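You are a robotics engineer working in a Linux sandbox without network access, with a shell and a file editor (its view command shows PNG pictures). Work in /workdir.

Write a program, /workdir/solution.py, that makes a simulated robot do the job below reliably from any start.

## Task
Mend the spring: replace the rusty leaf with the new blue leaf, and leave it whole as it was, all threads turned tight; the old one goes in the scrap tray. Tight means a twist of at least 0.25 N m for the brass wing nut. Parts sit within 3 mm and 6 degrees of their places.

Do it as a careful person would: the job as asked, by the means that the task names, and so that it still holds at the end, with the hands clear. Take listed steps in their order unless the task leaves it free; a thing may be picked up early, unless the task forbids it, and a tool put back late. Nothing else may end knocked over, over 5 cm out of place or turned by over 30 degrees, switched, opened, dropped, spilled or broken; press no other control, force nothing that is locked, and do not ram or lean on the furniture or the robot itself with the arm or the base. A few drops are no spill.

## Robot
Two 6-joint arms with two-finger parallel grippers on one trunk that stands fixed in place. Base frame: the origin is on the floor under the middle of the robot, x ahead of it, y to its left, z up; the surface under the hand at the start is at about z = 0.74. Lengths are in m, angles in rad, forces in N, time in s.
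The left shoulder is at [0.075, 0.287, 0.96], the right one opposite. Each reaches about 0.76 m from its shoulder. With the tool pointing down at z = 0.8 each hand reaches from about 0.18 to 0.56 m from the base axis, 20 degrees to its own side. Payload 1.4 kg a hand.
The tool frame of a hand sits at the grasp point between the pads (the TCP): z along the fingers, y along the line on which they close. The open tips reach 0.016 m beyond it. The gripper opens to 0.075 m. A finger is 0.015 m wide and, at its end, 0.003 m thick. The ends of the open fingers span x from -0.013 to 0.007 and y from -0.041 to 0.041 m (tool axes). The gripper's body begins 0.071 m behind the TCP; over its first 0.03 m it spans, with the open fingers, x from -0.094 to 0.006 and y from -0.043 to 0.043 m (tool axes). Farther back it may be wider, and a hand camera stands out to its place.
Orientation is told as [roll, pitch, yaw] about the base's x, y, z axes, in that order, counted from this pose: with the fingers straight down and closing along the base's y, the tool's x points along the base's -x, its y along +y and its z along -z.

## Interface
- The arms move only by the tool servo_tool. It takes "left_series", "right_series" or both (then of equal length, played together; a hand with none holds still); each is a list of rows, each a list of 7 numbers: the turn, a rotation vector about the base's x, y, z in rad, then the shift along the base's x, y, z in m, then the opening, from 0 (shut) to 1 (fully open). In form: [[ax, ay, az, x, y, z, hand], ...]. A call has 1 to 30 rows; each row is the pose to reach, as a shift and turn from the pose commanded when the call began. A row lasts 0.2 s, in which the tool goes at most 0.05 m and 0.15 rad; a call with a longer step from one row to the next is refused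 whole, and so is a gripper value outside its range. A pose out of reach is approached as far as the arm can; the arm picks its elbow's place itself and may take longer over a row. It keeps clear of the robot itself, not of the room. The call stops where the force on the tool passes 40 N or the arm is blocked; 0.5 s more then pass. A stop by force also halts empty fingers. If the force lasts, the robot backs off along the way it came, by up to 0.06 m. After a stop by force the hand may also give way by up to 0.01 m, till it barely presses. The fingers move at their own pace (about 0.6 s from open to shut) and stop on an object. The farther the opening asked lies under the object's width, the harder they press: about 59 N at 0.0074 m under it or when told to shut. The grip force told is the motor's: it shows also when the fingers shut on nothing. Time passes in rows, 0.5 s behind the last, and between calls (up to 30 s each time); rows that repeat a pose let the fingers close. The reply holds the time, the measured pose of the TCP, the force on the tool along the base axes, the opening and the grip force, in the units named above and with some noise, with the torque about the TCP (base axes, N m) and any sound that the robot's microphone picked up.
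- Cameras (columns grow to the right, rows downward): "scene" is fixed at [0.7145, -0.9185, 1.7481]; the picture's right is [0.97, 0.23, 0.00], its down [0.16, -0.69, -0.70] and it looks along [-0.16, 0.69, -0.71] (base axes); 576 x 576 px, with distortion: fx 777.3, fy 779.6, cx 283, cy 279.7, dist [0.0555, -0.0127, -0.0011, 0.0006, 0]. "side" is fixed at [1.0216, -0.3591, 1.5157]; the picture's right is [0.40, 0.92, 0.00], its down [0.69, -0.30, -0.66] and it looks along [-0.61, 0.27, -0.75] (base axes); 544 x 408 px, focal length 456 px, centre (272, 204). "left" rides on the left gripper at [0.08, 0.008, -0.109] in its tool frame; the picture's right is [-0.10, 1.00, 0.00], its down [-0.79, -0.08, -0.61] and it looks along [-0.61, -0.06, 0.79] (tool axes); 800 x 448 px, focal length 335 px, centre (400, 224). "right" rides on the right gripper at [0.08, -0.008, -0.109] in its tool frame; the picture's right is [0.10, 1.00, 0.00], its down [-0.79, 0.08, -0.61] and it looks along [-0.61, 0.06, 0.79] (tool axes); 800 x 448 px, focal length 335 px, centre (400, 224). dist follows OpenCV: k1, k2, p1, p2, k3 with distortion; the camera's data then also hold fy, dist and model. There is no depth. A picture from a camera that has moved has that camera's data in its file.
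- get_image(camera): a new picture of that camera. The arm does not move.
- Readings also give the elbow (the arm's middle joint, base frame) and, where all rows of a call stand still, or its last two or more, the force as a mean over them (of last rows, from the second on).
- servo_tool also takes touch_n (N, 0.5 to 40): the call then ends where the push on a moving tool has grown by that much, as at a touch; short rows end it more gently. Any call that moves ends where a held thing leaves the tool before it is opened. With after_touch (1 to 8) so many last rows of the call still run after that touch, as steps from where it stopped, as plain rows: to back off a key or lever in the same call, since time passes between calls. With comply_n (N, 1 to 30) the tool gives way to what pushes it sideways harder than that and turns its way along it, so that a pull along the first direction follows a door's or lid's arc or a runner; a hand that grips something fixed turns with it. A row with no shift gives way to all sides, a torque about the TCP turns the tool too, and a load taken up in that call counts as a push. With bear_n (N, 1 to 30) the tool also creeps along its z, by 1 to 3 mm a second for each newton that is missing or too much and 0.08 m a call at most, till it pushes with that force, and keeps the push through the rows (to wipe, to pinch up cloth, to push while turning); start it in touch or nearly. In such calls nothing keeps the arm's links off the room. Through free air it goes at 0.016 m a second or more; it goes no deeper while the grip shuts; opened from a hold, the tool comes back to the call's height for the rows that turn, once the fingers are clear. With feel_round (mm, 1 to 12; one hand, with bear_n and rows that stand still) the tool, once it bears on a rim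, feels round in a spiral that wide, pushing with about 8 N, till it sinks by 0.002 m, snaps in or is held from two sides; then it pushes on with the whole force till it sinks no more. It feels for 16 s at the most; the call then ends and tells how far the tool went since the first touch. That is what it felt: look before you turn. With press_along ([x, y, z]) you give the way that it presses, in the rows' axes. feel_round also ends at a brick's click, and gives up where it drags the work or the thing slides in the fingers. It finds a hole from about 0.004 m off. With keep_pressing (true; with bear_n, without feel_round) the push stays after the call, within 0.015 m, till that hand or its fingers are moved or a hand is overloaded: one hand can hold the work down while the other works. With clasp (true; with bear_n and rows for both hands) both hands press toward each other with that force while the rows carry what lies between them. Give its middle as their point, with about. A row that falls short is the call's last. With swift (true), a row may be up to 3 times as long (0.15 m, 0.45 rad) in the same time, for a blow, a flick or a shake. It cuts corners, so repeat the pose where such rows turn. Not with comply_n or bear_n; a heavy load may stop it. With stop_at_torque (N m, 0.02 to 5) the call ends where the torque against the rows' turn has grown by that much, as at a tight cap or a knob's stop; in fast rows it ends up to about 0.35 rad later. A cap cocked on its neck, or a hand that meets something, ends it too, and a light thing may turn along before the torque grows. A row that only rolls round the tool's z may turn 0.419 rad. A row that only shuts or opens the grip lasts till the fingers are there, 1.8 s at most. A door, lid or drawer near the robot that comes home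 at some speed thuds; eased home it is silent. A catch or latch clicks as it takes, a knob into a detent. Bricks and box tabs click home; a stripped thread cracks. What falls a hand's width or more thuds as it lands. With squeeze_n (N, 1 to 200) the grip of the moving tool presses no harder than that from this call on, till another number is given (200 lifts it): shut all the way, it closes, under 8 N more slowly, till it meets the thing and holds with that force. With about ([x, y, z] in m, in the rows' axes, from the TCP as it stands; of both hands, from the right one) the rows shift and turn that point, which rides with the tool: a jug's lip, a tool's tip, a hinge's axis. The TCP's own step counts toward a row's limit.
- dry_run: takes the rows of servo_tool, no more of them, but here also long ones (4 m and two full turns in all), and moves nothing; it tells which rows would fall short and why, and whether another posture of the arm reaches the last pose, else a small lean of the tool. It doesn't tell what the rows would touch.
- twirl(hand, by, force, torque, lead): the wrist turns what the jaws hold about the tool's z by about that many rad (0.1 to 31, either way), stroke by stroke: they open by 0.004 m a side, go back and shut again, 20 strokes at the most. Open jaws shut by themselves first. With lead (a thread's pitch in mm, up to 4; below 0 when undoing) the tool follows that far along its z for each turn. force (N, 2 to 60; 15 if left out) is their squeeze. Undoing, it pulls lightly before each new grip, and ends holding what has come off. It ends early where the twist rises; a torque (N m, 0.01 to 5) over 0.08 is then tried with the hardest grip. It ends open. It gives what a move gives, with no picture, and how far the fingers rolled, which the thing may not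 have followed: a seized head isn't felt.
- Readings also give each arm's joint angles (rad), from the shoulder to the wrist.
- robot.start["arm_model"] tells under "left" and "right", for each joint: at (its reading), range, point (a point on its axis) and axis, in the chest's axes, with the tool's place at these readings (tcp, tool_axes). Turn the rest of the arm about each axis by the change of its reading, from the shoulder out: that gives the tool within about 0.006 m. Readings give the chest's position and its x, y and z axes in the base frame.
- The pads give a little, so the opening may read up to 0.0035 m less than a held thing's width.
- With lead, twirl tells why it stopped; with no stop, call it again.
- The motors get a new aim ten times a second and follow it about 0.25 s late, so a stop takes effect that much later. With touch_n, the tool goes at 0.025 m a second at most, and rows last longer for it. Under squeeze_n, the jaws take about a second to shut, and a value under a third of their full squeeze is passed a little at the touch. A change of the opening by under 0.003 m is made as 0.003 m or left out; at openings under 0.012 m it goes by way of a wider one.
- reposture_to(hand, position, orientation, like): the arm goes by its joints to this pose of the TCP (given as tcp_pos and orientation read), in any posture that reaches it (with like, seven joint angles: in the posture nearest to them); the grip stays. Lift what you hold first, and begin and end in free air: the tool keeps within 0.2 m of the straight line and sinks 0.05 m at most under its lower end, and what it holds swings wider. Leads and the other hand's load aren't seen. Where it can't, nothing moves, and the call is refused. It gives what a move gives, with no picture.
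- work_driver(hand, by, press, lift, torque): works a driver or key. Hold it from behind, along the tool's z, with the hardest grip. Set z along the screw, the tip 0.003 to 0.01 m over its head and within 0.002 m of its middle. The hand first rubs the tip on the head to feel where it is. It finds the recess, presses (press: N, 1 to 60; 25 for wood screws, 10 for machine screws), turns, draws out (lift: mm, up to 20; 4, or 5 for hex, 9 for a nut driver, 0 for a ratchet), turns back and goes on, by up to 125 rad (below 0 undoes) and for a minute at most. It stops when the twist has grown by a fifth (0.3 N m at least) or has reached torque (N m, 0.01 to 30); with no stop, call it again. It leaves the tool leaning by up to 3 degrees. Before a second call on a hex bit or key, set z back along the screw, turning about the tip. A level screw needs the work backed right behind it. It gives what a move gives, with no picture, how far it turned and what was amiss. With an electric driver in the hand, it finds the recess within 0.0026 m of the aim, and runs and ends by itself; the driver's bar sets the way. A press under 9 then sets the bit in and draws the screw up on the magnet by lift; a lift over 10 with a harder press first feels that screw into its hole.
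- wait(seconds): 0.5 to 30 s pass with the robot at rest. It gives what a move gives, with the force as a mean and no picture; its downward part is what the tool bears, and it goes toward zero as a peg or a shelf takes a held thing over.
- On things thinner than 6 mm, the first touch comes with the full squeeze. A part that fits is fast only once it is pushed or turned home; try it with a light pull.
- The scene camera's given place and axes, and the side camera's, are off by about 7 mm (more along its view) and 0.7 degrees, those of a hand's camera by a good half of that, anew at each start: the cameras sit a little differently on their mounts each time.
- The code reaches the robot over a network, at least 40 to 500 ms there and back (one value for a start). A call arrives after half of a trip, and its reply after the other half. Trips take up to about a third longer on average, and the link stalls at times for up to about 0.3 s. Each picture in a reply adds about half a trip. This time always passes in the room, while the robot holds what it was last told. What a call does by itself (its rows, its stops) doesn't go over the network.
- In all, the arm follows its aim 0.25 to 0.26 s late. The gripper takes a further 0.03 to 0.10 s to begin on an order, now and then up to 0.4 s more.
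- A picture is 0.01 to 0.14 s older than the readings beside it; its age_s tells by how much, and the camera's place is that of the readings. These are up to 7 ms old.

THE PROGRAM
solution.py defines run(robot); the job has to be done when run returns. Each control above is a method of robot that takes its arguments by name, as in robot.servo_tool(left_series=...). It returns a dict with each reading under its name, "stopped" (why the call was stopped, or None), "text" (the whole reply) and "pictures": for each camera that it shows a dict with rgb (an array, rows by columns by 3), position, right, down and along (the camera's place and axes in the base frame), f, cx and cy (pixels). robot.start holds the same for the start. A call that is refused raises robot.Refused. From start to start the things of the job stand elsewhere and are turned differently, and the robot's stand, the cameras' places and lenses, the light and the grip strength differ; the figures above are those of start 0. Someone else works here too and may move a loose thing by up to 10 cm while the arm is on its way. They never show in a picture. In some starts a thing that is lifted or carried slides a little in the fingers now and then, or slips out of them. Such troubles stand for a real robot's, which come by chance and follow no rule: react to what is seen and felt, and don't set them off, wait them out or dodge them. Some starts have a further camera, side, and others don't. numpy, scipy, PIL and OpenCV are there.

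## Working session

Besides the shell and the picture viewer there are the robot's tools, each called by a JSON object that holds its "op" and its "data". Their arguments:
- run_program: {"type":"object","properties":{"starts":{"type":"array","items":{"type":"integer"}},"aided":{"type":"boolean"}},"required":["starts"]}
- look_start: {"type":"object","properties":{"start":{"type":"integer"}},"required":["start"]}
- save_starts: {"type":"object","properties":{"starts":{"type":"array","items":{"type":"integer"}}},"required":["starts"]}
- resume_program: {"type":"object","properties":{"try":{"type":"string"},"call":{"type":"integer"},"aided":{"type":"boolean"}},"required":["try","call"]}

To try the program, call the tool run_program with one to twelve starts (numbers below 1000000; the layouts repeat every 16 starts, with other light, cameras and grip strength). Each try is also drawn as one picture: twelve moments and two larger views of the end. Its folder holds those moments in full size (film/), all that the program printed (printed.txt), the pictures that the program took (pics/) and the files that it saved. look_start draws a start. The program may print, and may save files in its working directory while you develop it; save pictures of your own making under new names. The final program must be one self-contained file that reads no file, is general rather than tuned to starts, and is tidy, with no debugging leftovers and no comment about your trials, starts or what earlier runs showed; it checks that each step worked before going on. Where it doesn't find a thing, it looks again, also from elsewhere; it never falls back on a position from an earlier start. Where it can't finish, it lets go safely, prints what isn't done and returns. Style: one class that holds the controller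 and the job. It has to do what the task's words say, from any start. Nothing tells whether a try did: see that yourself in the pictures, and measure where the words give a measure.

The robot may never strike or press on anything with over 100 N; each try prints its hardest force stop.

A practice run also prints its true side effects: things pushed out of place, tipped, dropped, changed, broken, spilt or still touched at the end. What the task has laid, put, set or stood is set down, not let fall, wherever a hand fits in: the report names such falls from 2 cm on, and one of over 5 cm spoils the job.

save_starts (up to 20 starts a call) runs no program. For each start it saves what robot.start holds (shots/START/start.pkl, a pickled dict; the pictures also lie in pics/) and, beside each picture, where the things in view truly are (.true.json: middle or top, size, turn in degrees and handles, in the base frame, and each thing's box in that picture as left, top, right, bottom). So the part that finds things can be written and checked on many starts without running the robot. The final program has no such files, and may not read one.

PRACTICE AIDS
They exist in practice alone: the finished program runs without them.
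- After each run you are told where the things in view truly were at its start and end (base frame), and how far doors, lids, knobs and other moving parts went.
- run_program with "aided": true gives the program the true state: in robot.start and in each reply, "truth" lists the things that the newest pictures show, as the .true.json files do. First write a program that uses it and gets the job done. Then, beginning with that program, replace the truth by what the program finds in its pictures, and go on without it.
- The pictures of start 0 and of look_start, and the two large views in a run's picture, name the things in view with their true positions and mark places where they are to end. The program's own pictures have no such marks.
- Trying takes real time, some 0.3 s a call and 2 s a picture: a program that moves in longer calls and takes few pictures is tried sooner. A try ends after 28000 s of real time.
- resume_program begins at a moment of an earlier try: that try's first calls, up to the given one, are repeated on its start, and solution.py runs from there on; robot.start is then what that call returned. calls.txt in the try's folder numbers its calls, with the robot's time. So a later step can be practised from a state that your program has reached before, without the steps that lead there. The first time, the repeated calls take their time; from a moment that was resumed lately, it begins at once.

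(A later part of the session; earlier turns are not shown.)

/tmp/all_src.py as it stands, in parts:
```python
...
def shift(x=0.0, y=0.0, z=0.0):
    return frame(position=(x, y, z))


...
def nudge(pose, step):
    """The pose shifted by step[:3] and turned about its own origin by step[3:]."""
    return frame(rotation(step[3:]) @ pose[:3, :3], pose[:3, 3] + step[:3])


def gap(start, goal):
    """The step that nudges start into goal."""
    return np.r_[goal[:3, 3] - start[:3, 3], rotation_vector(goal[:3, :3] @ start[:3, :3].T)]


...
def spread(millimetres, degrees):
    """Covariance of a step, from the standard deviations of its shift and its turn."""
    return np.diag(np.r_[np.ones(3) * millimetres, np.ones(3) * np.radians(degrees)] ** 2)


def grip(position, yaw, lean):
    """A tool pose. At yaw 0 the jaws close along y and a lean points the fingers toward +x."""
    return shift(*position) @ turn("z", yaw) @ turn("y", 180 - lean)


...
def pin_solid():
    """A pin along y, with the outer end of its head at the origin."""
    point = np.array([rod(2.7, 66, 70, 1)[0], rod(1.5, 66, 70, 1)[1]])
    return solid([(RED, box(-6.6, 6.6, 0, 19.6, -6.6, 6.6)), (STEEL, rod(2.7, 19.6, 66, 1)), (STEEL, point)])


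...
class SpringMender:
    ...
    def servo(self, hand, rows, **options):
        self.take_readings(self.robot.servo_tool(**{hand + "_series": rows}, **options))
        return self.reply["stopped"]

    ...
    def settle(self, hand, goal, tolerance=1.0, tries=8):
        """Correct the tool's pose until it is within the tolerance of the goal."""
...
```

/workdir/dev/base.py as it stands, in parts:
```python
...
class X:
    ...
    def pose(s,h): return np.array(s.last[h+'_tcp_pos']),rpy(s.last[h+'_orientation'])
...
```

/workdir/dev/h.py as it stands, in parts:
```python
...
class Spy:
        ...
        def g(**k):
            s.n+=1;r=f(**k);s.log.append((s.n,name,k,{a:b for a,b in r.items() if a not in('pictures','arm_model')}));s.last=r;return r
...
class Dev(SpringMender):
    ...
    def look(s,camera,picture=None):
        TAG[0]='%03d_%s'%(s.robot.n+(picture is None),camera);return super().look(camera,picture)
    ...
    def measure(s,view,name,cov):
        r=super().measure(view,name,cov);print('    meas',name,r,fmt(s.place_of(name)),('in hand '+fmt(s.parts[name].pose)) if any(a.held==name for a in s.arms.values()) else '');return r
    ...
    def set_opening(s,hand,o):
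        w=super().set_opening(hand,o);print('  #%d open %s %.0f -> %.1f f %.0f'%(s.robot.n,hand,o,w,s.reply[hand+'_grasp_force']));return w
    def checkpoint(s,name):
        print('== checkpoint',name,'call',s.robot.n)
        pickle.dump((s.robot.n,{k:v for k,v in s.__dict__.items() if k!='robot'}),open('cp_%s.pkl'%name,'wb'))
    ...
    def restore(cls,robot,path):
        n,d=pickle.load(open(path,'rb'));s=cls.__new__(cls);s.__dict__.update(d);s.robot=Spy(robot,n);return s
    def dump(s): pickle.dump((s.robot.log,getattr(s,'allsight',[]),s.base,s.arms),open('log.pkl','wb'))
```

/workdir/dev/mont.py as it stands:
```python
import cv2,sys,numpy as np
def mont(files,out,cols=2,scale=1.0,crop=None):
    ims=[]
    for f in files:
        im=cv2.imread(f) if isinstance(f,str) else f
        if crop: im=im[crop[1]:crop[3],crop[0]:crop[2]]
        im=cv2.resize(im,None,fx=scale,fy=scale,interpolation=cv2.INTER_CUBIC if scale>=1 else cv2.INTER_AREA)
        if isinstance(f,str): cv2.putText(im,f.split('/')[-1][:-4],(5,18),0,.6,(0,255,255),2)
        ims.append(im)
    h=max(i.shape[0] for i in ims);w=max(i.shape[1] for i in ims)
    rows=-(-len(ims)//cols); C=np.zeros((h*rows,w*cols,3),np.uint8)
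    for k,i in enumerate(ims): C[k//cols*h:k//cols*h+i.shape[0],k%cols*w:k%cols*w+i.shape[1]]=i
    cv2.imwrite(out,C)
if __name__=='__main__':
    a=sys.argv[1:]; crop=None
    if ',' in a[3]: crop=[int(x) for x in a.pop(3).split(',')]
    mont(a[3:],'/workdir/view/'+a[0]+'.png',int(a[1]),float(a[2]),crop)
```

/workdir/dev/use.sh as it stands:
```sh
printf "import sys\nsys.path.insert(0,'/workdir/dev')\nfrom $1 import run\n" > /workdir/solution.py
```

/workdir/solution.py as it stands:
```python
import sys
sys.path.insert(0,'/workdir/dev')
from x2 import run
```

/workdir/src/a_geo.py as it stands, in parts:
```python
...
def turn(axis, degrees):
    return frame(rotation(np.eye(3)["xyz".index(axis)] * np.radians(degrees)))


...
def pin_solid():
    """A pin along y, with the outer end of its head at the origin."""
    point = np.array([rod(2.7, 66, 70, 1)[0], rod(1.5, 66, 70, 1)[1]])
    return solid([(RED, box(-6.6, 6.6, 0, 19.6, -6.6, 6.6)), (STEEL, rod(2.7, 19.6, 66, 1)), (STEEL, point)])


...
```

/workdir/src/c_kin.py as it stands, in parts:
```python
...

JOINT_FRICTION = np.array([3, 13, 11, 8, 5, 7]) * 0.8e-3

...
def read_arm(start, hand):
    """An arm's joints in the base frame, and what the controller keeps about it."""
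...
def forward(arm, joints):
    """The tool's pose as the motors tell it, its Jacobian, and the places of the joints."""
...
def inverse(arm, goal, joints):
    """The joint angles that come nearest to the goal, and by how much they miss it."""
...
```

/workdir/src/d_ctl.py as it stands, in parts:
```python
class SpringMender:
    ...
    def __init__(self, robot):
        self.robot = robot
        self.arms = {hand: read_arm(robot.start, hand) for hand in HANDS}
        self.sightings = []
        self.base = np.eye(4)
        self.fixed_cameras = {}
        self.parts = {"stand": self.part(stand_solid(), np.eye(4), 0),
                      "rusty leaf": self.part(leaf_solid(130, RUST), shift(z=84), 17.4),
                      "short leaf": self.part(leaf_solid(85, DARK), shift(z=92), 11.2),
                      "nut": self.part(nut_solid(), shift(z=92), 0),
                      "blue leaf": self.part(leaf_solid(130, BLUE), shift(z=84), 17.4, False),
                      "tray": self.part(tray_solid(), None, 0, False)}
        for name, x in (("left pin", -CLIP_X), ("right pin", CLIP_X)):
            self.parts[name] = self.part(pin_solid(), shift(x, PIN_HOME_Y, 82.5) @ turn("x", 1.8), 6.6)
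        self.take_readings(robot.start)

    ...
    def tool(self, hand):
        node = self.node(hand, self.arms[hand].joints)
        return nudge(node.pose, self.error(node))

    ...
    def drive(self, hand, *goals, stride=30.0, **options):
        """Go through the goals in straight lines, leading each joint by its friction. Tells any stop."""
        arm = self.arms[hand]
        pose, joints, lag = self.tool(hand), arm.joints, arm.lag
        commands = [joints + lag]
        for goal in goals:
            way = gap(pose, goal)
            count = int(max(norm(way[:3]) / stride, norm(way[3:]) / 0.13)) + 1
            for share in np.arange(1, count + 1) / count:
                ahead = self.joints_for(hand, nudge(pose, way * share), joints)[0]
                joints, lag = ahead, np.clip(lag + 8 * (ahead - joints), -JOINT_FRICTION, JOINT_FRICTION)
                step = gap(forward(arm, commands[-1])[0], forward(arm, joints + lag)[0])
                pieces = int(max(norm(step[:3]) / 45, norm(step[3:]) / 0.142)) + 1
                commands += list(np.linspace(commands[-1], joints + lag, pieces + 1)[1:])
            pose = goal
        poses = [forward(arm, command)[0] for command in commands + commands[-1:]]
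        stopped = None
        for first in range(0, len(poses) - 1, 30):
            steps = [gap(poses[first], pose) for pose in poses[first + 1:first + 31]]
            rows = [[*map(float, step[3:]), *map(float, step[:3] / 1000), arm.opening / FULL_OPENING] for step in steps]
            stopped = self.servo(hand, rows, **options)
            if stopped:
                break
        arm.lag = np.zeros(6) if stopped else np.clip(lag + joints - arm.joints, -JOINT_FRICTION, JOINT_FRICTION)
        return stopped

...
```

```bash
cd /workdir; cat runs/006_start0/printed.txt
```

```text
       dc  -229  86.5   333  -652   264  92.9 | dm  -225  81.9   321  -643   255  90.1 | lag  -4.4   4.6  12.5  -8.2   8.7   2.8 | tau   0.4   0.1   0.5   0.4  -0.2  -0.0 | mm   0.6  -3.6   4.6
hold   dc   0.0   0.0   0.0   0.0   0.0   0.0 | dm  -0.1  -0.5   0.6  -0.2  -0.0  -0.1 | lag  -4.2   5.1  11.9  -8.0   8.7   3.0 | tau   0.4  -0.4  -0.3  -0.0  -0.2   0.0 | mm   0.5  -3.5   4.6
hold   dc   0.0   0.0   0.0   0.0   0.0   0.0 | dm   0.0   0.0   0.0   0.0   0.0   0.0 | lag  -4.2   5.1  11.9  -8.0   8.7   3.0 | tau   0.5  -0.4  -0.1   0.2  -0.3   0.0 | mm   0.5  -3.5   4.6
hold   dc   0.0   0.0   0.0   0.0   0.0   0.0 | dm  -0.3  -0.1   0.5  -0.5  -0.1  -0.3 | lag  -4.0   5.2  11.4  -7.5   8.8   3.2 | tau   0.4  -0.6  -0.2   0.3  -0.2  -0.0 | mm   0.5  -3.4   4.5
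hold15 dc   0.0   0.0   0.0   0.0   0.0   0.0 | dm  -0.1  -0.3   1.2  -0.9  -0.0  -0.1 | lag  -3.9   5.5  10.2  -6.6   8.8   3.3 | tau   0.3  -0.7  -0.6  -0.1  -0.2   0.0 | mm   0.4  -3.3   4.3
wait   dc   0.0   0.0   0.0   0.0   0.0   0.0 | dm  -0.3  -0.2   0.2  -0.1  -0.1  -0.3 | lag  -2.1   5.3   8.2  -6.2  10.0   4.6 | tau   0.2  -0.1   0.1   0.1  -0.1  -0.0 | mm   0.1  -2.6   3.7
j2     dc   0.0   0.0   5.0   0.0   0.0   0.0 | dm  -0.1  -1.0  10.2  -7.8   1.4   0.3 | lag  -2.0   6.3   3.0   1.6   8.6   4.3 | tau  -0.0  -0.5  -0.2   0.1   0.0  -0.1 | mm   0.5  -2.5   2.8
j2     dc   0.0   0.0   5.0   0.0   0.0   0.0 | dm   0.1   1.5  -0.0   1.0   1.0   1.6 | lag  -2.0   4.8   8.0   0.6   7.6   2.7 | tau   0.3  -0.0  -0.1  -0.0  -0.2  -0.0 | mm   1.7  -3.0   3.7
j2     dc   0.0   0.0   5.0   0.0   0.0   0.0 | dm   1.1   0.6   3.1  -0.0   3.6   1.0 | lag  -3.2   4.2   9.9   0.6   4.0   1.7 | tau  -0.3  -0.2  -0.2  -0.1   0.1  -0.0 | mm   2.4  -3.2   4.0
j2     dc   0.0   0.0   5.0   0.0   0.0   0.0 | dm  -0.6  -1.0  15.5  -1.1   0.3  -1.1 | lag  -2.5   5.2  -0.6   1.7   3.7   2.8 | tau   0.0  -0.5  -0.9  -0.4  -0.0   0.0 | mm  -0.2  -1.5   1.5
j2     dc   0.0   0.0   5.0   0.0   0.0   0.0 | dm   0.5   1.4  -1.5   2.1   2.0   2.8 | lag  -3.0   3.8   5.8  -0.5   1.8  -0.0 | tau  -0.1  -0.4  -0.5  -0.2  -0.0   0.0 | mm   1.2  -2.1   2.7
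j2     dc   0.0   0.0  -5.0   0.0   0.0   0.0 | dm  -1.2  -0.2   1.1  -1.2  -0.3  -1.2 | lag  -1.8   4.0  -0.2   0.7   2.0   1.2 | tau   0.1   0.1   0.4   0.3  -0.0  -0.1 | mm  -0.1  -1.0   1.2
j2     dc   0.0   0.0  -5.0   0.0   0.0   0.0 | dm  -1.4   0.0  -1.1   2.9  -1.0  -0.9 | lag  -0.4   4.0  -4.2  -2.2   3.1   2.1 | tau  -0.2   0.3   0.8   0.5   0.1  -0.1 | mm  -1.7   0.2   0.1
j2     dc   0.0   0.0  -5.0   0.0   0.0   0.0 | dm   0.8  -0.1  -3.2  -0.2   2.3  -0.0 | lag  -1.2   4.0  -6.0  -2.0   0.7   2.1 | tau   0.1   0.2   0.6   0.3  -0.1   0.0 | mm  -2.2   0.6  -0.3
j2     dc   0.0   0.0  -5.0   0.0   0.0   0.0 | dm  -1.1  -0.7  -5.2  -0.2  -1.7   0.3 | lag  -0.1   4.8  -5.8  -1.8   2.4   1.8 | tau   0.1   0.2  -0.0  -0.1  -0.0   0.0 | mm  -2.0   0.6  -0.1
j2     dc   0.0   0.0  -5.0   0.0   0.0   0.0 | dm   1.0   1.4  -4.0   1.2   1.4   2.4 | lag  -1.0   3.4  -6.8  -2.9   1.0  -0.6 | tau   0.1   0.7   1.4   0.8  -0.1  -0.1 | mm  -2.6   0.7  -0.8
j3     dc   0.0   0.0   0.0   5.0   0.0   0.0 | dm   0.3  -0.0  -0.8   0.9   0.1   0.3 | lag  -1.3   3.4  -6.0   1.2   1.0  -0.9 | tau   0.0   0.1  -0.3  -0.3  -0.0   0.0 | mm  -1.5   0.0  -0.5
j3     dc   0.0   0.0   0.0   5.0   0.0   0.0 | dm   0.9  -0.2  -0.6   0.5  -0.3  -1.1 | lag  -2.2   3.6  -5.5   5.7   1.2   0.3 | tau  -0.2   0.2  -0.0  -0.2   0.1  -0.0 | mm  -0.5  -0.8  -0.1
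j3     dc   0.0   0.0   0.0   5.0   0.0   0.0 | dm  -0.6   2.3  -6.2  16.0  -1.1   1.4 | lag  -1.6   1.4   0.8  -5.3   2.4  -1.1 | tau   0.1   0.5   0.6   0.2  -0.1  -0.0 | mm  -1.2  -0.5   0.5
j3     dc   0.0   0.0   0.0   5.0   0.0   0.0 | dm  -0.9  -1.6   1.7  -1.8  -1.6  -1.3 | lag  -0.6   2.9  -0.9   1.5   4.0   0.2 | tau  -0.1  -0.3  -0.5  -0.2   0.0   0.0 | mm  -0.2  -0.9   0.7
j3     dc   0.0   0.0   0.0   5.0   0.0   0.0 | dm  -1.4   1.8  -0.6  12.6   0.6  -0.0 | lag   0.8   1.2  -0.3  -6.0   3.4   0.2 | tau   0.1   0.9   2.3   1.4  -0.1  -0.2 | mm  -1.5   0.4   0.1
j3     dc   0.0   0.0   0.0  -5.0   0.0   0.0 | dm   2.0  -0.7   0.2  -1.0   1.4  -0.3 | lag  -1.2   1.8  -0.5 -10.1   1.9   0.5 | tau   0.2   0.3   0.4   0.2  -0.1  -0.0 | mm  -2.6   0.5   0.2
j3     dc   0.0   0.0   0.0  -5.0   0.0   0.0 | dm   0.2  -0.1   1.2  -7.8   0.5   0.5 | lag  -1.4   1.9  -1.7  -7.2   1.4   0.0 | tau   0.1   0.4   0.6   0.3  -0.0   0.0 | mm  -2.2   0.3  -0.0
j3     dc   0.0   0.0   0.0  -5.0   0.0   0.0 | dm  -1.5  -1.0   1.3  -9.2  -0.1   0.2 | lag   0.2   2.9  -3.0  -3.0   1.6  -0.2 | tau   0.2   0.3   0.2   0.1  -0.1   0.0 | mm  -1.4   0.5   0.1
j3     dc   0.0   0.0   0.0  -5.0   0.0   0.0 | dm   0.1   0.9  -0.4  -0.3  -1.1  -1.7 | lag   0.1   2.0  -2.5  -7.8   2.7   1.6 | tau  -0.0   0.4   1.0   0.6   0.0  -0.1 | mm  -2.5   0.8  -0.3
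j3     dc   0.0   0.0   0.0  -5.0   0.0   0.0 | dm   0.3   0.4  -1.7  -5.6   1.7   2.4 | lag  -0.3   1.6  -0.8  -7.2   1.0  -0.8 | tau  -0.1   0.1   0.3   0.2   0.1  -0.0 | mm  -1.8   0.6   0.1
away   dc  40.0  40.0  40.0  40.0  40.0  40.0 | dm  35.9  24.4  36.0  29.6  30.1  32.4 | lag   3.8  17.2   3.2   3.2  10.9   6.7 | tau  -0.2  -0.2  -0.4  -0.2   0.1  -0.0 | mm   2.4  -1.8   6.0
slow   dc -40.0 -40.0 -40.0 -40.0 -40.0 -40.0 | dm -32.2 -13.7 -32.3 -30.3 -22.7 -27.4 | lag  -3.9  -9.1  -4.5  -6.5  -6.4  -5.8 | tau   0.2   0.3   0.1  -0.1  -0.1   0.1 | mm  -3.2   1.1  -4.3
away   dc -40.0 -40.0 -40.0 -40.0 -40.0 -40.0 | dm -39.5 -34.5 -40.4 -36.5 -36.5 -38.0 | lag  -4.4 -14.6  -4.1 -10.0  -9.9  -7.8 | tau  -0.1   1.0   1.9   1.1   0.0  -0.1 | mm  -3.6   1.4  -6.8
slow   dc  40.0  40.0  40.0  40.0  40.0  40.0 | dm  30.2  13.4  36.7  25.9  17.9  25.2 | lag   5.4  12.0  -0.8   4.1  12.2   7.0 | tau  -0.0  -0.6  -1.2  -0.7   0.0   0.0 | mm   1.1  -0.5   3.8
away   dc  40.0  40.0  40.0  40.0  40.0  40.0 | dm  40.5  39.1  37.6  40.9  41.4  38.6 | lag   4.9  12.9   1.6   3.3  10.8   8.4 | tau  -0.4   0.3   1.2   0.8   0.2  -0.2 | mm   1.8  -1.0   4.3
slow   dc -40.0 -40.0 -40.0 -40.0 -40.0 -40.0 | dm -33.4 -17.5 -32.2 -28.7 -26.1 -27.0 | lag  -1.7  -9.6  -6.2  -8.0  -3.0  -4.6 | tau   0.2   0.3   0.0  -0.1  -0.1   0.1 | mm  -4.0   1.8  -5.0
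away   dc -40.0 -40.0 -40.0 -40.0 -40.0 -40.0 | dm -41.0 -44.0 -30.9 -44.5 -38.3 -44.0 | lag  -0.6  -5.6 -15.4  -3.5  -4.8  -0.6 | tau   0.2   1.1   1.0   0.2  -0.1  -0.0 | mm  -4.8   2.8  -6.7
slow   dc  40.0  40.0  40.0  40.0  40.0  40.0 | dm  41.0  22.8  20.9  29.2  30.3  38.9 | lag  -1.6  11.6   3.8   7.3   4.9   0.5 | tau  -0.2  -0.3  -0.0   0.1   0.1  -0.0 | mm   2.6  -2.9   5.1
away   dc  40.0  40.0  40.0  40.0  40.0  40.0 | dm  36.4  37.5  43.1  40.7  37.1  36.2 | lag   1.9  14.1   0.7   6.6   7.8   4.3 | tau  -0.4  -0.1   0.5   0.5   0.2  -0.2 | mm   2.2  -1.9   4.5
Traceback (most recent call last):
  File "/workdir/dev/x2.py", line 25, in run
    go([q1+JOINT_FRICTION/.8*1.8*(1-i/12)*(1 if i//2%2 else -1) for i in range(13)],'dith')
    ~~^^^^^^^^^^^^^^^^^^^^^^^^^^^^^^^^^^^^^^^^^^^^^^^^^^^^^^^^^^^^^^^^^^^^^^^^^^^^^^^^^^^^^
  File "/workdir/dev/x2.py", line 10, in go
    s.servo(h,rows);d=qs[-1]-qc;qc=qs[-1];J=forward(arm,qc)[1];r=s.reply
    ~~~~~~~^^^^^^^^
  File "/tmp/all_src.py", line 617, in servo
    self.take_readings(self.robot.servo_tool(**{hand + "_series": rows}, **options))
                       ~~~~~~~~~~~~~~~~~~~~~^^^^^^^^^^^^^^^^^^^^^^^^^^^^^^^^^^^^^^^
  File "/workdir/dev/h.py", line 30, in g
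    s.n+=1;r=f(**k);s.log.append((s.n,name,k,{a:b for a,b in r.items() if a not in('pictures','arm_model')}));s.last=r;return r
             ~^^^^^
Refused: row 1 steps farther than a row can; nothing moved
```

```bash
cd /workdir; python3 - <<'EOF'
s=open('src/d_ctl.py').read()
s=s.replace("lag + 8 * (ahead - joints)","lag + LEAD[0] * (ahead - joints)")
open('src/d_ctl.py','w').write(s)
s=open('src/c_kin.py').read()
s=s.replace("JOINT_FRICTION = np.array([3, 13, 11, 8, 5, 7]) * 0.8e-3","JOINT_FRICTION = np.array([3.5, 11, 5, 5, 6, 5]) * 1e-3\nLEAD=[1.]")
open('src/c_kin.py','w').write(s)
EOF
cat > dev/x2.py <<'EOF'
from h import *
def run(robot):
    s=Dev(Spy(robot));h='left';arm=s.arms[h];s.verbose=False;rng=np.random.default_rng(0)
    s.drive('right',grip((300,-380,980),0,0))
    res={}
    for rep in range(8):
        for g,k in((0,1),(0,.6),(.5,1),(1,1),(2,1),(1,.6)):
            G=grip(np.array((370,130,910))+rng.uniform(-40,40,3),rng.uniform(-45,45),rng.uniform(0,25))
            LEAD[0]=2;s.drive(h,shift(z=30)@G);s.drive(h,G,stride=6);e=[gap(s.tool(h),G)[:3]];LEAD[0]=g
            for i in range(6):
                T=s.tool(h);s.drive(h,nudge(T,k*gap(T,G)));e.append(gap(s.tool(h),G)[:3])
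            res.setdefault((g,k),[]).append(e)
    for k,e in res.items():
        n=norm(e,axis=2);print(k,'rms',np.sqrt((n**2).mean(0)),'frac<.7',(n[:,1:]<.7).mean().round(2),'frac<1',(n[:,1:]<1).mean().round(2))
    s.dump()
EOF
```

```text
(no output)
```

{"op": "run_program", "data": {"starts": [0,10], "aided": true}}

```text
start 0: the program ran to its end; ended at 524 s after 385 calls; force stops 0; side effects: none; picture: runs/007_start0/film.png
truly, at the start (base frame, m): long black leaf middle [0.47, 0.046, 0.804], turned -45.0 degrees; blue leaf middle [0.281, 0.096, 0.749], turned -50.0 degrees; short black leaf middle [0.47, 0.046, 0.826], turned -45.0 degrees; red clip pin middle [0.389, 0.118, 0.824], turned -45.0 degrees; red clip pin middle [0.542, -0.035, 0.824], turned -45.0 degrees; brass wing nut middle [0.47, 0.046, 0.844], turned -45.0 degrees; rusty leaf middle [0.47, 0.046, 0.815], turned -45.0 degrees; scrap top [0.566, -0.24, 0.744], turned -45.0 degrees; scrap tray middle [0.566, -0.24, 0.752], turned -45.0 degrees
truly, at the end (base frame, m): long black leaf middle [0.47, 0.046, 0.804], turned -45.0 degrees; blue leaf middle [0.281, 0.096, 0.749], turned -50.0 degrees; short black leaf middle [0.47, 0.046, 0.826], turned -45.0 degrees; red clip pin middle [0.389, 0.118, 0.824], turned -45.0 degrees; red clip pin middle [0.542, -0.035, 0.824], turned -45.0 degrees; brass wing nut middle [0.47, 0.046, 0.844], turned -45.0 degrees; rusty leaf middle [0.47, 0.046, 0.815], turned -45.0 degrees; scrap top [0.566, -0.24, 0.744], turned -45.0 degrees; leaflet middle [0.69, 0.267, 0.873], turned -39.0 degrees; scrap tray middle [0.566, -0.24, 0.752], turned -45.0 degrees
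(0, 1) rms [1.69 2.79 2.47 2.26 1.8  1.3  1.48] frac<.7 0.08 frac<1 0.23
(0, 0.6) rms [2.78 1.89 1.55 1.69 1.35 1.39 1.05] frac<.7 0.27 frac<1 0.4
(0.5, 1) rms [2.46 2.24 1.84 1.4  1.54 1.18 1.49] frac<.7 0.19 frac<1 0.44
(1, 1) rms [2.16 2.77 2.38 1.61 1.48 1.22 1.19] frac<.7 0.25 frac<1 0.42
(2, 1) rms [1.65 1.5  1.66 1.44 1.53 1.05 1.41] frac<.7 0.15 frac<1 0.29
(1, 0.6) rms [2.   1.68 1.8  1.59 1.38 1.57 1.21] frac<.7 0.15 frac<1 0.27

start 10: the program ran to its end; ended at 509 s after 385 calls; force stops 0; side effects: none; picture: runs/007_start10/film.png
truly, at the start (base frame, m): long black leaf middle [0.47, 0.046, 0.804], turned -45.0 degrees; blue leaf middle [0.259, 0.111, 0.749], turned -38.0 degrees; short black leaf middle [0.47, 0.046, 0.826], turned -45.0 degrees; red clip pin middle [0.389, 0.118, 0.824], turned -45.0 degrees; red clip pin middle [0.542, -0.035, 0.824], turned -45.0 degrees; brass wing nut middle [0.47, 0.046, 0.844], turned -45.0 degrees; rusty leaf middle [0.47, 0.046, 0.815], turned -45.0 degrees; scrap top [0.566, -0.24, 0.744], turned -45.0 degrees; scrap tray middle [0.566, -0.24, 0.752], turned -45.0 degrees; leaflet middle [0.594, 0.259, 0.873], turned -45.0 degrees
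truly, at the end (base frame, m): long black leaf middle [0.47, 0.046, 0.804], turned -45.0 degrees; blue leaf middle [0.259, 0.111, 0.749], turned -38.0 degrees; short black leaf middle [0.47, 0.046, 0.826], turned -45.0 degrees; red clip pin middle [0.389, 0.118, 0.824], turned -45.0 degrees; red clip pin middle [0.542, -0.035, 0.824], turned -45.0 degrees; brass wing nut middle [0.47, 0.046, 0.844], turned -45.0 degrees; rusty leaf middle [0.47, 0.046, 0.815], turned -45.0 degrees; scrap top [0.566, -0.24, 0.744], turned -45.0 degrees; leaflet middle [0.594, 0.259, 0.873], turned -45.0 degrees; scrap tray middle [0.566, -0.24, 0.752], turned -45.0 degrees
(0, 1) rms [2.2  2.54 2.45 2.1  1.21 1.6  1.35] frac<.7 0.23 frac<1 0.33
(0, 0.6) rms [2.07 1.92 2.21 2.   1.74 2.28 2.34] frac<.7 0.1 frac<1 0.23
(0.5, 1) rms [3.03 1.52 1.91 1.45 1.41 1.07 1.01] frac<.7 0.29 frac<1 0.42
(1, 1) rms [1.94 1.92 1.55 1.25 1.78 1.54 1.49] frac<.7 0.15 frac<1 0.4
(2, 1) rms [2.16 1.41 1.71 2.06 1.96 1.34 0.8 ] frac<.7 0.21 frac<1 0.38
(1, 0.6) rms [2.33 1.77 1.7  1.77 1.7  1.54 1.2 ] frac<.7 0.06 frac<1 0.35
```

```bash
cd /workdir; sed -i 's/^LEAD=\[1.\]$//' src/c_kin.py; sed -i 's/LEAD\[0\] \* (ahead/1.5 * (ahead/' src/d_ctl.py; sed -i 's/box(-6.6, 6.6, 0, 19.6, -6.6, 6.6)/box(-7, 7, 0, 20, -7, 7)/; s/rod(2.7, 19.6, 66, 1)/rod(2.7, 20, 66, 1)/' src/a_geo.py; sed -i 's/turn("x", 1.8), 6.6)/turn("x", 1.8), 7.0)/' src/d_ctl.py
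cat > dev/an4.py <<'EOF'
from h import *
st=pickle.load(open('/workdir/shots/0/start.pkl','rb'));arm=read_arm(st,'left')
for c in((470,46),(470,258),(400,258),(400,117)):
  W=shift(*c,740)@turn('z',-45);print(c)
  for lean in(0,6,12,18):
    o=[]
    for yaw in range(-120,181,20):
        q,m=inverse(arm,W@grip((0,0,112),yaw,lean),inverse(arm,W@grip((0,0,112),20,20),arm.joints)[0]);J=forward(arm,q)[1]
        sv=np.linalg.svd(J*np.array([1,1,1,300,300,300])[:,None])[1][-1]
        o.append('%3.0f/%.1f'%(sv,min((q-arm.limits[0]).min(),(arm.limits[1]-q).min())) if m<1 else '   -   ')
    print('%2d'%lean,' '.join(o))
print('  ',' '.join('%7d'%y for y in range(-120,181,20)))
EOF
python3 dev/an4.py
```

```text
(470, 46)
 0    -     66/0.2  57/0.3  46/0.2  30/0.1    -       -       -       -     24/0.1  41/0.2  54/0.3  64/0.3    -       -       -   
 6    -     61/0.1  57/0.3  52/0.3  48/0.3  44/0.3  41/0.3  41/0.3  43/0.3  46/0.3  51/0.3  55/0.3  60/0.2    -       -       -   
12    -     54/0.1  56/0.3  57/0.4  59/0.4  60/0.5  61/0.5  61/0.5  60/0.5  59/0.5  58/0.4  56/0.3  54/0.2    -       -       -   
18    -     45/0.0  54/0.3  61/0.4  67/0.6  71/0.7  74/0.7  74/0.7  72/0.7  69/0.6  63/0.5  56/0.3  48/0.1    -       -       -   
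(470, 258)
 0    -       -     96/0.1  92/0.4  87/0.5  83/0.5  79/0.4  76/0.4  75/0.4  76/0.4  79/0.4  83/0.5  88/0.5  92/0.4  96/0.0    -   
 6    -       -     92/0.0  91/0.4  89/0.5  87/0.6  86/0.6  85/0.6  84/0.6  85/0.6  86/0.6  87/0.6  89/0.5  91/0.4  93/0.0    -   
12    -       -       -     89/0.3  90/0.6  91/0.6  91/0.7  92/0.7  92/0.8  92/0.7  91/0.7  91/0.6  90/0.6  89/0.3    -       -   
18    -       -       -     87/0.3  90/0.6  93/0.7  96/0.8  98/0.9  98/0.9  98/0.9  96/0.8  93/0.7  90/0.6  86/0.3    -       -   
(400, 258)
 0    -       -    112/0.1 110/0.5 108/0.7 106/0.6 104/0.6 102/0.6 102/0.6 102/0.6 104/0.6 106/0.6 109/0.7 111/0.4 113/0.0    -   
 6    -       -    111/0.1 110/0.4 109/0.7 108/0.7 107/0.7 107/0.7 107/0.7 107/0.7 107/0.7 108/0.7 109/0.7 110/0.4    -       -   
12    -       -    108/0.0 108/0.4 109/0.7 109/0.8 110/0.8 110/0.9 111/0.9 110/0.9 110/0.8 109/0.8 109/0.7 108/0.3    -       -   
18    -       -       -    106/0.3 108/0.7 110/0.8 112/0.9 113/1.0 114/1.0 113/1.0 111/0.9 109/0.8 107/0.6 106/0.2    -       -   
(400, 117)
 0    -    102/0.1  99/0.5  96/0.6  92/0.5  89/0.5  87/0.5  86/0.5  88/0.5  90/0.5  93/0.5  97/0.6 100/0.4 103/0.0    -       -   
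 6    -    100/0.1  99/0.4  97/0.6  96/0.6  95/0.6  94/0.6  94/0.6  94/0.6  95/0.6  96/0.6  98/0.6  99/0.3    -       -       -   
12    -     97/0.0  97/0.4  98/0.6  99/0.7  99/0.8 100/0.8 100/0.8 100/0.8  99/0.7  98/0.7  98/0.6  97/0.3    -       -       -   
18    -       -     95/0.3  98/0.7 100/0.8 103/0.9 104/0.9 105/1.0 104/0.9 102/0.9 100/0.7  97/0.6  95/0.2    -       -       -   
      -120    -100     -80     -60     -40     -20       0      20      40      60      80     100     120     140     160     180
```

```bash
cd /workdir; cat > dev/x3.py <<'EOF'
from h import *
def run(robot):
    s=Dev.restore(robot,'/workdir/runs/005_start0/cp_pin2.pkl');h='left';arm=s.arms[h];nut=s.parts['nut']
    for n in('left pin','right pin'): s.parts[n].shape=pin_solid()
    def G(yaw,z): return shift(z=z)@turn('z',yaw)@grip((-1.5,0,20),0,12)
    def arc(a,b,z0,z1): return [G(y,z) for y,z in np.linspace((a,z0),(b,z1),int(abs(b-a)/7)+2)[1:]]
    try:
        arm.opening=62
        s.drive(h,shift(z=120)@s.tool(h),G(0,140));v=s.look(h);nut.fitted=False;s.measure(v,'nut',spread(.7,(2,2,5)))
        s.drive(h,G(0,100),stride=8);v=s.look(h);s.drive(h,G(0,92),stride=4);s.settle(h,G(0,92),1.3);v=s.look(h);s.measure(v,'nut',spread(.7,(2,2,5)))
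        s.checkpoint('nut0')
        s.set_opening(h,0);z=92
        for a in(0,10,20,30,50,80): s.drive(h,*arc(a,{0:10,10:20,20:30,30:50,50:80,80:110}[a],z,z))
        nut.pose=nut.home@turn('z',110)
        for k in range(4):
            s.set_opening(h,62);v=s.look(h);s.measure(v,'nut',spread((.7,.7,1.5),(2,2,10)));z=nut.pose[2,3]
            s.drive(h,*arc(110,-70,z+1,z+1));s.settle(h,G(-70,z),1.5);v=s.look(h);s.measure(v,'nut',spread((.7,.7,1.5),(2,2,10)));z=nut.pose[2,3]
            s.set_opening(h,0);s.drive(h,*arc(-70,110,z,z+1));nut.pose=nut.pose@turn('z',180)
        s.checkpoint('nut1')
    finally: s.dump()
EOF
sh dev/use.sh x3
```

```text
(no output)
```

{"op": "resume_program", "data": {"try": "005_start0", "call": 59, "aided": true}}

```text
start 0: the program ran to its end; ended at 195 s after 59 calls; force stops 0; side effects: sp nut is still touched; picture: runs/008_start0/film.png
truly, at the start (base frame, m): long black leaf middle [0.47, 0.046, 0.804], turned -45.0 degrees; blue leaf middle [0.281, 0.096, 0.749], turned -50.0 degrees; short black leaf middle [0.47, 0.046, 0.826], turned -45.0 degrees; red clip pin middle [0.389, 0.118, 0.824], turned -45.0 degrees; red clip pin middle [0.542, -0.035, 0.824], turned -45.0 degrees; brass wing nut middle [0.47, 0.046, 0.844], turned -45.0 degrees; rusty leaf middle [0.47, 0.046, 0.815], turned -45.0 degrees; scrap top [0.566, -0.24, 0.744], turned -45.0 degrees; scrap tray middle [0.566, -0.24, 0.752], turned -45.0 degrees
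truly, at the end (base frame, m): long black leaf middle [0.47, 0.046, 0.804], turned -45.0 degrees; blue leaf middle [0.281, 0.096, 0.749], turned -50.0 degrees; short black leaf middle [0.47, 0.046, 0.826], turned -45.0 degrees; red clip pin middle [0.37, -0.012, 0.747], turned -45.0 degrees; red clip pin middle [0.542, -0.035, 0.824], turned -45.0 degrees; brass wing nut middle [0.47, 0.046, 0.848], turned 63.0 degrees; rusty leaf middle [0.47, 0.046, 0.815], turned -45.0 degrees; scrap top [0.566, -0.24, 0.744], turned -45.0 degrees; leaflet middle [0.69, 0.267, 0.873], turned -39.0 degrees; scrap tray middle [0.566, -0.24, 0.752], turned -45.0 degrees
0.13 0.01 0.04] 0.7s
    fit 098_left nut n 172 score 0.96 agree 0.82 [-0.4 0.5 0.9 | 0.25 1.94 -0.49] 0.1s
    meas nut True (0.0 0.8 93.9 | 0.4 2.8 -70.9) 
  #99 open left 0 -> 19.8 f 59
  #100 t153 l -> (1 -1 115) off [0.0 -0.0 -0.5 | -0.13 0.12 -0.30] F [-1.  0.  0.] M [ 0.02 -0.34 -0.11] w 19.8 
  #101 open left 62 -> 62.0 f 0
    fit 102_left stand n 1634 score 0.87 agree 0.77 [0.1 -0.3 0.2 | -0.03 -0.04 -0.01] 0.7s
    fit 102_left nut n 174 score 0.96 agree 0.82 [-0.4 0.2 -0.1 | -0.27 2.08 -0.26] 0.1s
    meas nut True (-0.1 0.4 93.7 | -0.7 -0.7 108.8) 
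  #103 t161 l -> (-1 1 115) off [1.1 -1.1 0.0 | -0.05 0.09 0.55] F [-4.  0. -1.] M [-0.01  0.01  0.02] w 62.0 
  #104 t162 l -> (-1 1 114) off [1.9 0.7 -0.5 | -0.11 -0.21 -0.07] F [ 1. -0.  1.] M [ 0.06 -0.04  0.05] w 62.0 
  #105 t164 l -> (-1 1 114) off [-0.9 -1.2 -2.8 | -0.23 0.34 -0.31] F [ 6.  1. -2.] M [ 0.01 -0.06 -0.01] w 62.0 
  #106 t165 l -> (-1 1 114) off [-1.6 0.7 -1.9 | 0.12 0.44 -0.06] F [-1.  0. -1.] M [-0.05 -0.01 -0.01] w 62.0 
  #107 t166 l -> (-1 1 114) off [0.9 0.2 -0.7 | 0.19 -0.18 -0.09] F [4. 1. 0.] M [0.05 0.03 0.03] w 62.0 
    fit 108_left stand n 1597 score 0.78 agree 0.73 [0.1 0.3 0.6 | 0.07 -0.11 0.10] 0.7s
    fit 108_left nut n 173 score 0.96 agree 0.84 [0.5 -0.3 1.0 | -0.20 -2.15 -0.43] 0.1s
    meas nut True (0.1 0.9 94.7 | -0.8 -2.9 108.4) 
  #109 open left 0 -> 19.8 f 60
  #110 t174 l -> (1 -1 116) off [-0.1 -1.3 -1.6 | -0.67 0.95 -0.16] F [-1. -0.  1.] M [-0.12 -0.17 -0.07] w 19.8 
  #111 open left 62 -> 62.4 f 0
    fit 112_left stand n 1645 score 0.88 agree 0.76 [0.0 -1.0 0.4 | 0.02 0.02 -0.09] 0.7s
    fit 112_left nut n 164 score 0.94 agree 0.85 [0.2 -0.5 -0.4 | -0.47 -1.99 -0.17] 0.1s
    meas nut True (-0.3 0.6 94.3 | 0.4 0.9 -71.8) 
  #113 t184 l -> (-1 1 115) off [-0.3 -1.7 -2.7 | 0.14 -0.74 0.02] F [-5. -1. -1.] M [0.01 0.01 0.02] w 62.4 
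  #114 t185 l -> (-1 1 114) off [-0.4 -0.3 -1.4 | 0.03 -0.25 0.08] F [-6. -1. -1.] M [ 0.06 -0.05 -0.02] w 62.4 
  #115 t186 l -> (-1 1 114) off [-0.1 0.4 0.5 | -0.19 0.21 -0.07] F [-6. -1. -0.] M [ 0.06 -0.04  0.01] w 62.4 
    fit 116_left stand n 1581 score 0.79 agree 0.74 [-1.1 1.5 -1.2 | -0.05 0.10 0.15] 0.7s
    fit 116_left nut n 176 score 0.96 agree 0.85 [-0.4 0.3 1.2 | 0.07 2.14 -0.23] 0.1s
    meas nut True (-0.1 1.1 95.5 | 0.4 3.0 -72.0) 
  #117 open left 0 -> 19.8 f 58
  #118 t194 l -> (1 -1 116) off [-0.2 0.4 -0.3 | -0.27 0.44 -0.14] F [-7. -2. -1.] M [ 0.   -0.32 -0.11] w 19.8 
== checkpoint nut1 call 118
```

```bash
cd /workdir; R=runs/008_start0; head -48 $R/printed.txt | grep -v 'fit' | cut -c1-150;  python3 dev/mont.py a 3 0.9 500,200,1100,700 $(ls $R/ov_*.jpg | sed -n '1p;3p;4p;5p;10p;11p')
```

```text
  #60 t83 l -> (-2 0 160) off [-0.6 1.0 0.0 | 0.02 0.54 0.39] F [-7. -1. -3.] M [ 0.01 -0.06  0.05] w 61.7 
    meas nut True (0.6 0.3 90.9 | 1.4 1.8 -0.2) 
  #62 t86 l -> (-2 0 120) off [-0.3 0.6 -0.9 | -0.06 0.40 0.07] F [5. 1. 0.] M [0.02 0.06 0.05] w 61.7 
  #64 t88 l -> (-2 0 112) off [-0.7 -1.3 -2.0 | -0.20 0.15 -0.25] F [ 5.  1. -0.] M [ 0.03  0.04 -0.01] w 61.7 
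  #65 t89 l -> (-2 0 112) off [-0.9 0.5 -1.5 | -0.04 0.04 0.46] F [ 5.  0. -1.] M [ 0.06 -0.01 -0.01] w 61.7 
  #66 t90 l -> (-2 0 112) off [1.5 -1.5 4.0 | 0.00 -0.14 0.14] F [-2. -1. -1.] M [-0.   -0.04  0.03] w 61.7 
  #67 t91 l -> (-2 0 112) off [2.8 0.4 3.3 | 0.09 -0.55 0.23] F [ 2.  0. -0.] M [ 0.01 -0.04  0.1 ] w 61.7 
  #68 t92 l -> (-2 0 112) off [-3.4 -1.3 -4.9 | -0.17 0.55 -0.09] F [ 2. -1. -1.] M [0.01 0.04 0.03] w 61.7 
  #69 t94 l -> (-2 0 112) off [-2.0 -0.3 -1.4 | 0.09 0.36 -0.14] F [-1. -0. -2.] M [ 0.01 -0.04  0.03] w 61.7 
  #70 t95 l -> (-2 0 112) off [1.4 0.3 1.6 | 0.05 -0.38 -0.12] F [-1.  1. -0.] M [ 0.03 -0.01  0.02] w 61.7 
  #71 t96 l -> (-2 0 112) off [0.0 -0.6 1.8 | -0.07 -0.09 0.12] F [3. 1. 1.] M [ 0.06  0.05 -0.04] w 61.7 
  #72 t97 l -> (-2 0 112) off [0.3 0.8 1.4 | 0.03 -0.15 0.15] F [-0. -1.  1.] M [-0.02  0.05 -0.01] w 61.7 
    meas nut True (1.4 0.2 90.7 | 1.7 0.3 0.5) 
== checkpoint nut0 call 73
  #74 open left 0 -> 19.8 f 59
  #75 t100 l -> (-1 -0 112) off [0.6 -0.2 2.3 | -0.14 -0.26 -0.30] F [4. 0. 3.] M [-0.21 -0.07 -0.12] w 19.8 
  #76 t102 l -> (-1 -1 112) off [0.6 0.4 2.3 | -0.17 -0.21 0.01] F [-1. -1.  3.] M [-0.2  -0.15 -0.12] w 19.8 
  #77 t103 l -> (-1 -1 112) off [1.1 0.3 2.0 | 0.01 -0.34 0.06] F [-4. -2.  2.] M [-0.06  0.04 -0.09] w 19.8 
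  #78 t105 l -> (-1 -1 112) off [1.7 0.8 2.5 | -0.00 -0.27 0.03] F [-1. -1.  3.] M [-0.07 -0.13 -0.06] w 19.8 
  #79 t107 l -> (-0 -1 112) off [1.2 0.4 2.1 | -0.46 0.09 0.16] F [-5. -1.  0.] M [-0.01 -0.2  -0.12] w 19.8 
  #80 t109 l -> (1 -1 112) off [1.3 -1.9 1.2 | -0.74 0.22 -0.16] F [ 2. -0.  3.] M [-0.18  0.2  -0.14] w 19.8 
  #81 open left 62 -> 62.0 f 0
    meas nut True (-0.3 0.4 92.1 | 0.1 -0.7 109.9) 
  #83 t118 l -> (-1 1 113) off [-2.7 0.8 -5.2 | -0.12 -1.24 0.21] F [1. 1. 1.] M [-0.04 -0.01  0.03] w 62.0 
  #84 t119 l -> (-1 1 112) off [-2.0 1.1 -1.2 | -0.42 0.13 0.19] F [-6. -1. -0.] M [-0.06 -0.01  0.01] w 62.0 
  #85 t120 l -> (-1 1 112) off [1.7 0.2 0.5 | 0.14 0.18 0.05] F [-5. -1.  0.] M [ 0.01 -0.01  0.03] w 62.0 
  #86 t121 l -> (-1 1 112) off [-0.7 0.6 -1.7 | -0.03 0.65 -0.05] F [ 5.  0. -0.] M [ 0.01 -0.    0.05] w 62.0 
  #87 t122 l -> (-1 1 112) off [-1.4 -0.1 -3.0 | -0.01 0.25 0.04] F [3. 1. 1.] M [0.03 0.03 0.02] w 62.0 
  #88 t123 l -> (-1 1 112) off [-2.4 -0.3 -2.4 | -0.00 0.43 0.05] F [ 1. -0. -1.] M [ 0.05 -0.01  0.01] w 62.0 
  #89 t124 l -> (-1 1 112) off [0.4 0.1 0.7 | 0.14 -0.29 -0.13] F [ 3.  0. -1.] M [0.04 0.05 0.  ] w 62.0 
    meas nut True (0.7 -0.0 92.1 | -1.0 -1.9 109.3) 
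  #91 open left 0 -> 19.8 f 60
  #92 t133 l -> (1 -1 113) off [1.1 -2.4 1.2 | -1.12 1.43 -0.06] F [-1.  0.  1.] M [-0.07 -0.5  -0.11] w 19.9 
  #93 open left 62 -> 62.0 f 0
    meas nut True (-0.3 0.3 93.0 | 0.2 0.9 -70.5) 
  #95 t141 l -> (-1 1 114) off [0.9 0.1 -2.5 | -0.48 -0.62 -0.04] F [-2. -1.  1.] M [0.05 0.01 0.04] w 62.0 
  #96 t142 l -> (-1 1 113) off [-0.8 -2.1 0.3 | -0.41 0.27 -0.03] F [-4. -0. -0.] M [-0.04 -0.07  0.01] w 62.0 
```

View /workdir/view/a.png

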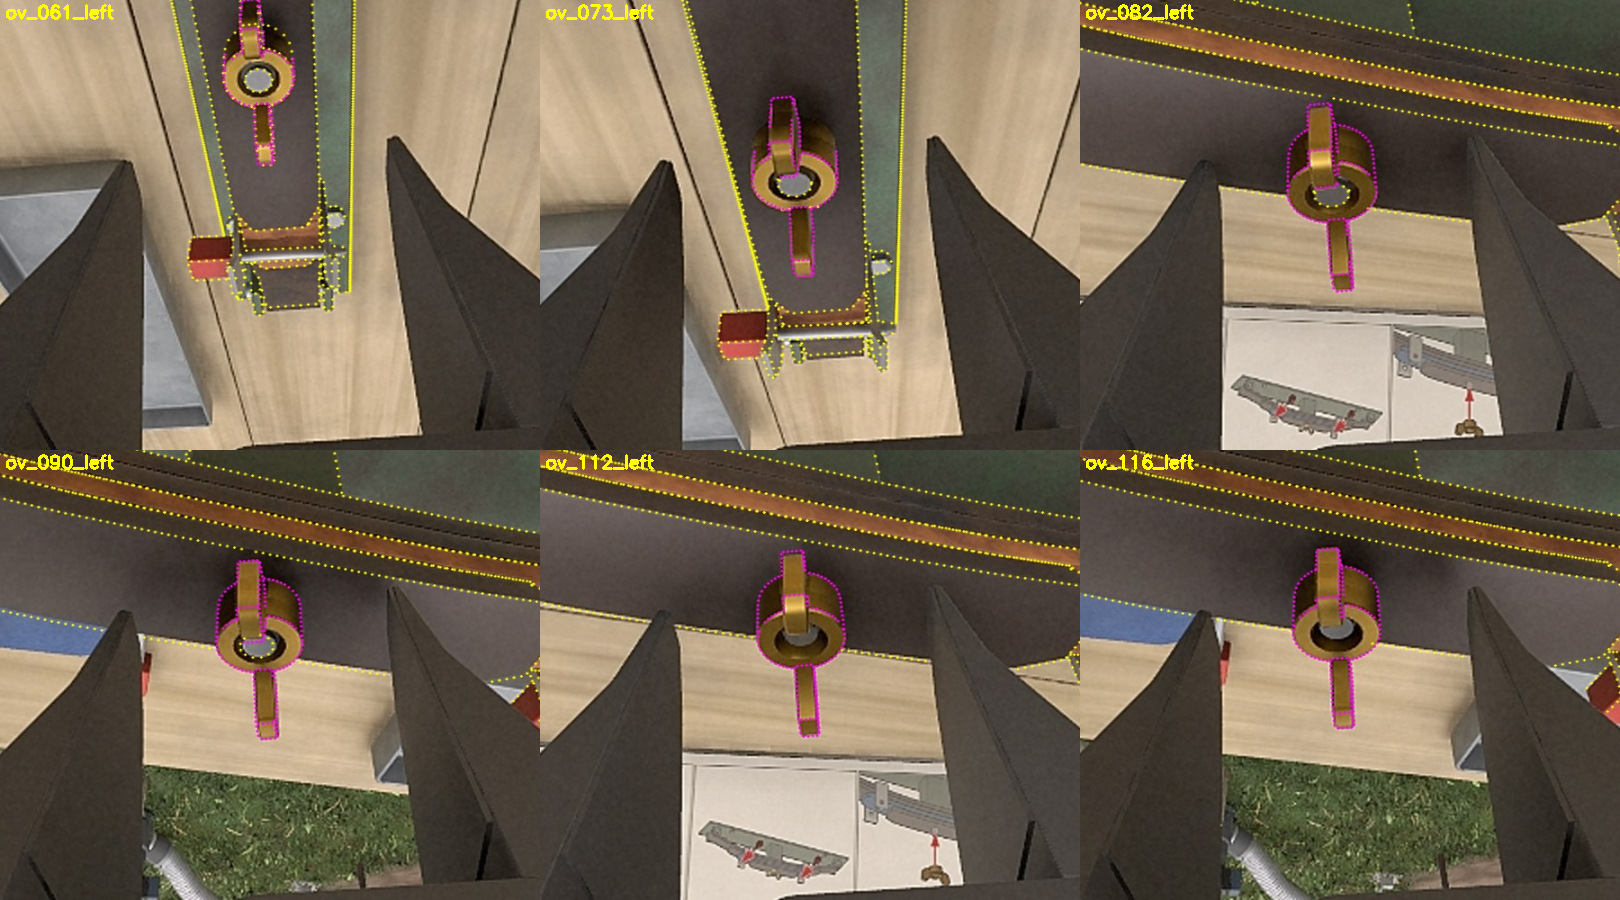

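```bash
cd /workdir; cat > dev/x2.py <<'EOF'
from h import *
def run(robot):
    s=Dev(Spy(robot));h='left';arm=s.arms[h];s.verbose=False;rng=np.random.default_rng(0)
    s.drive('right',grip((300,-380,980),0,0));L=np.array([4,13,11,8,6,6])*1e-3
    def go(qs):
        P0=forward(arm,s.qc)[0]
        s.servo(h,[[*map(float,g[3:]),*map(float,g[:3]/1e3),1.] for g in(gap(P0,forward(arm,q)[0]) for q in qs)]);s.qc=qs[-1]
    res={};alt=np.array([1,1,-1,1,1,1])
    var={'plain':lambda q:[q,q],
      'jit':lambda q:[q+.05*L*(-1)**i for i in range(10)]+[q],
      'd1':lambda q:[q+alt*L*1.0*(1-i/10)*(-1)**i for i in range(11)],
      'd2':lambda q:[q+alt*L*2.0*(1-i/10)*(-1)**i for i in range(11)],
      'd1slow':lambda q:[q+alt*L*1.3*(1-i/16)*(-1)**(i//2) for i in range(17)],
      'ramp':lambda q:list(np.linspace(s.qc,q,8)[1:])}
    s.qc=arm.joints
    for rep in range(6):
        for name,f in var.items():
            G=grip(np.array((470,46,900))+rng.uniform(-10,10,3),rng.uniform(-60,15),12);qg=inverse(arm,G,arm.joints)[0];qa=inverse(arm,shift(*rng.uniform(-20,20,2),30)@G,qg)[0]
            go(list(np.linspace(s.qc,qa,16)[1:]));go(list(np.linspace(s.qc,qg,6)[1:]));e=[gap(G,s.tool(h))[:3]];go(f(qg));e.append(gap(G,s.tool(h))[:3])
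            for i in range(5):
                go(f(s.qc+.7*(qg-arm.joints)));e.append(gap(G,s.tool(h))[:3])
            res.setdefault(name,[]).append(e)
    for k,e in res.items():
        n=norm(e,axis=2);print('%-7s'%k,'rms',np.sqrt((n**2).mean(0)),'frac<.7',(n[:,2:]<.7).mean().round(2),'frac<1',(n[:,2:]<1).mean().round(2),'mean after first',np.mean(e,0)[1])
    s.dump()
EOF
sh dev/use.sh x2
```

```text
(no output)
```

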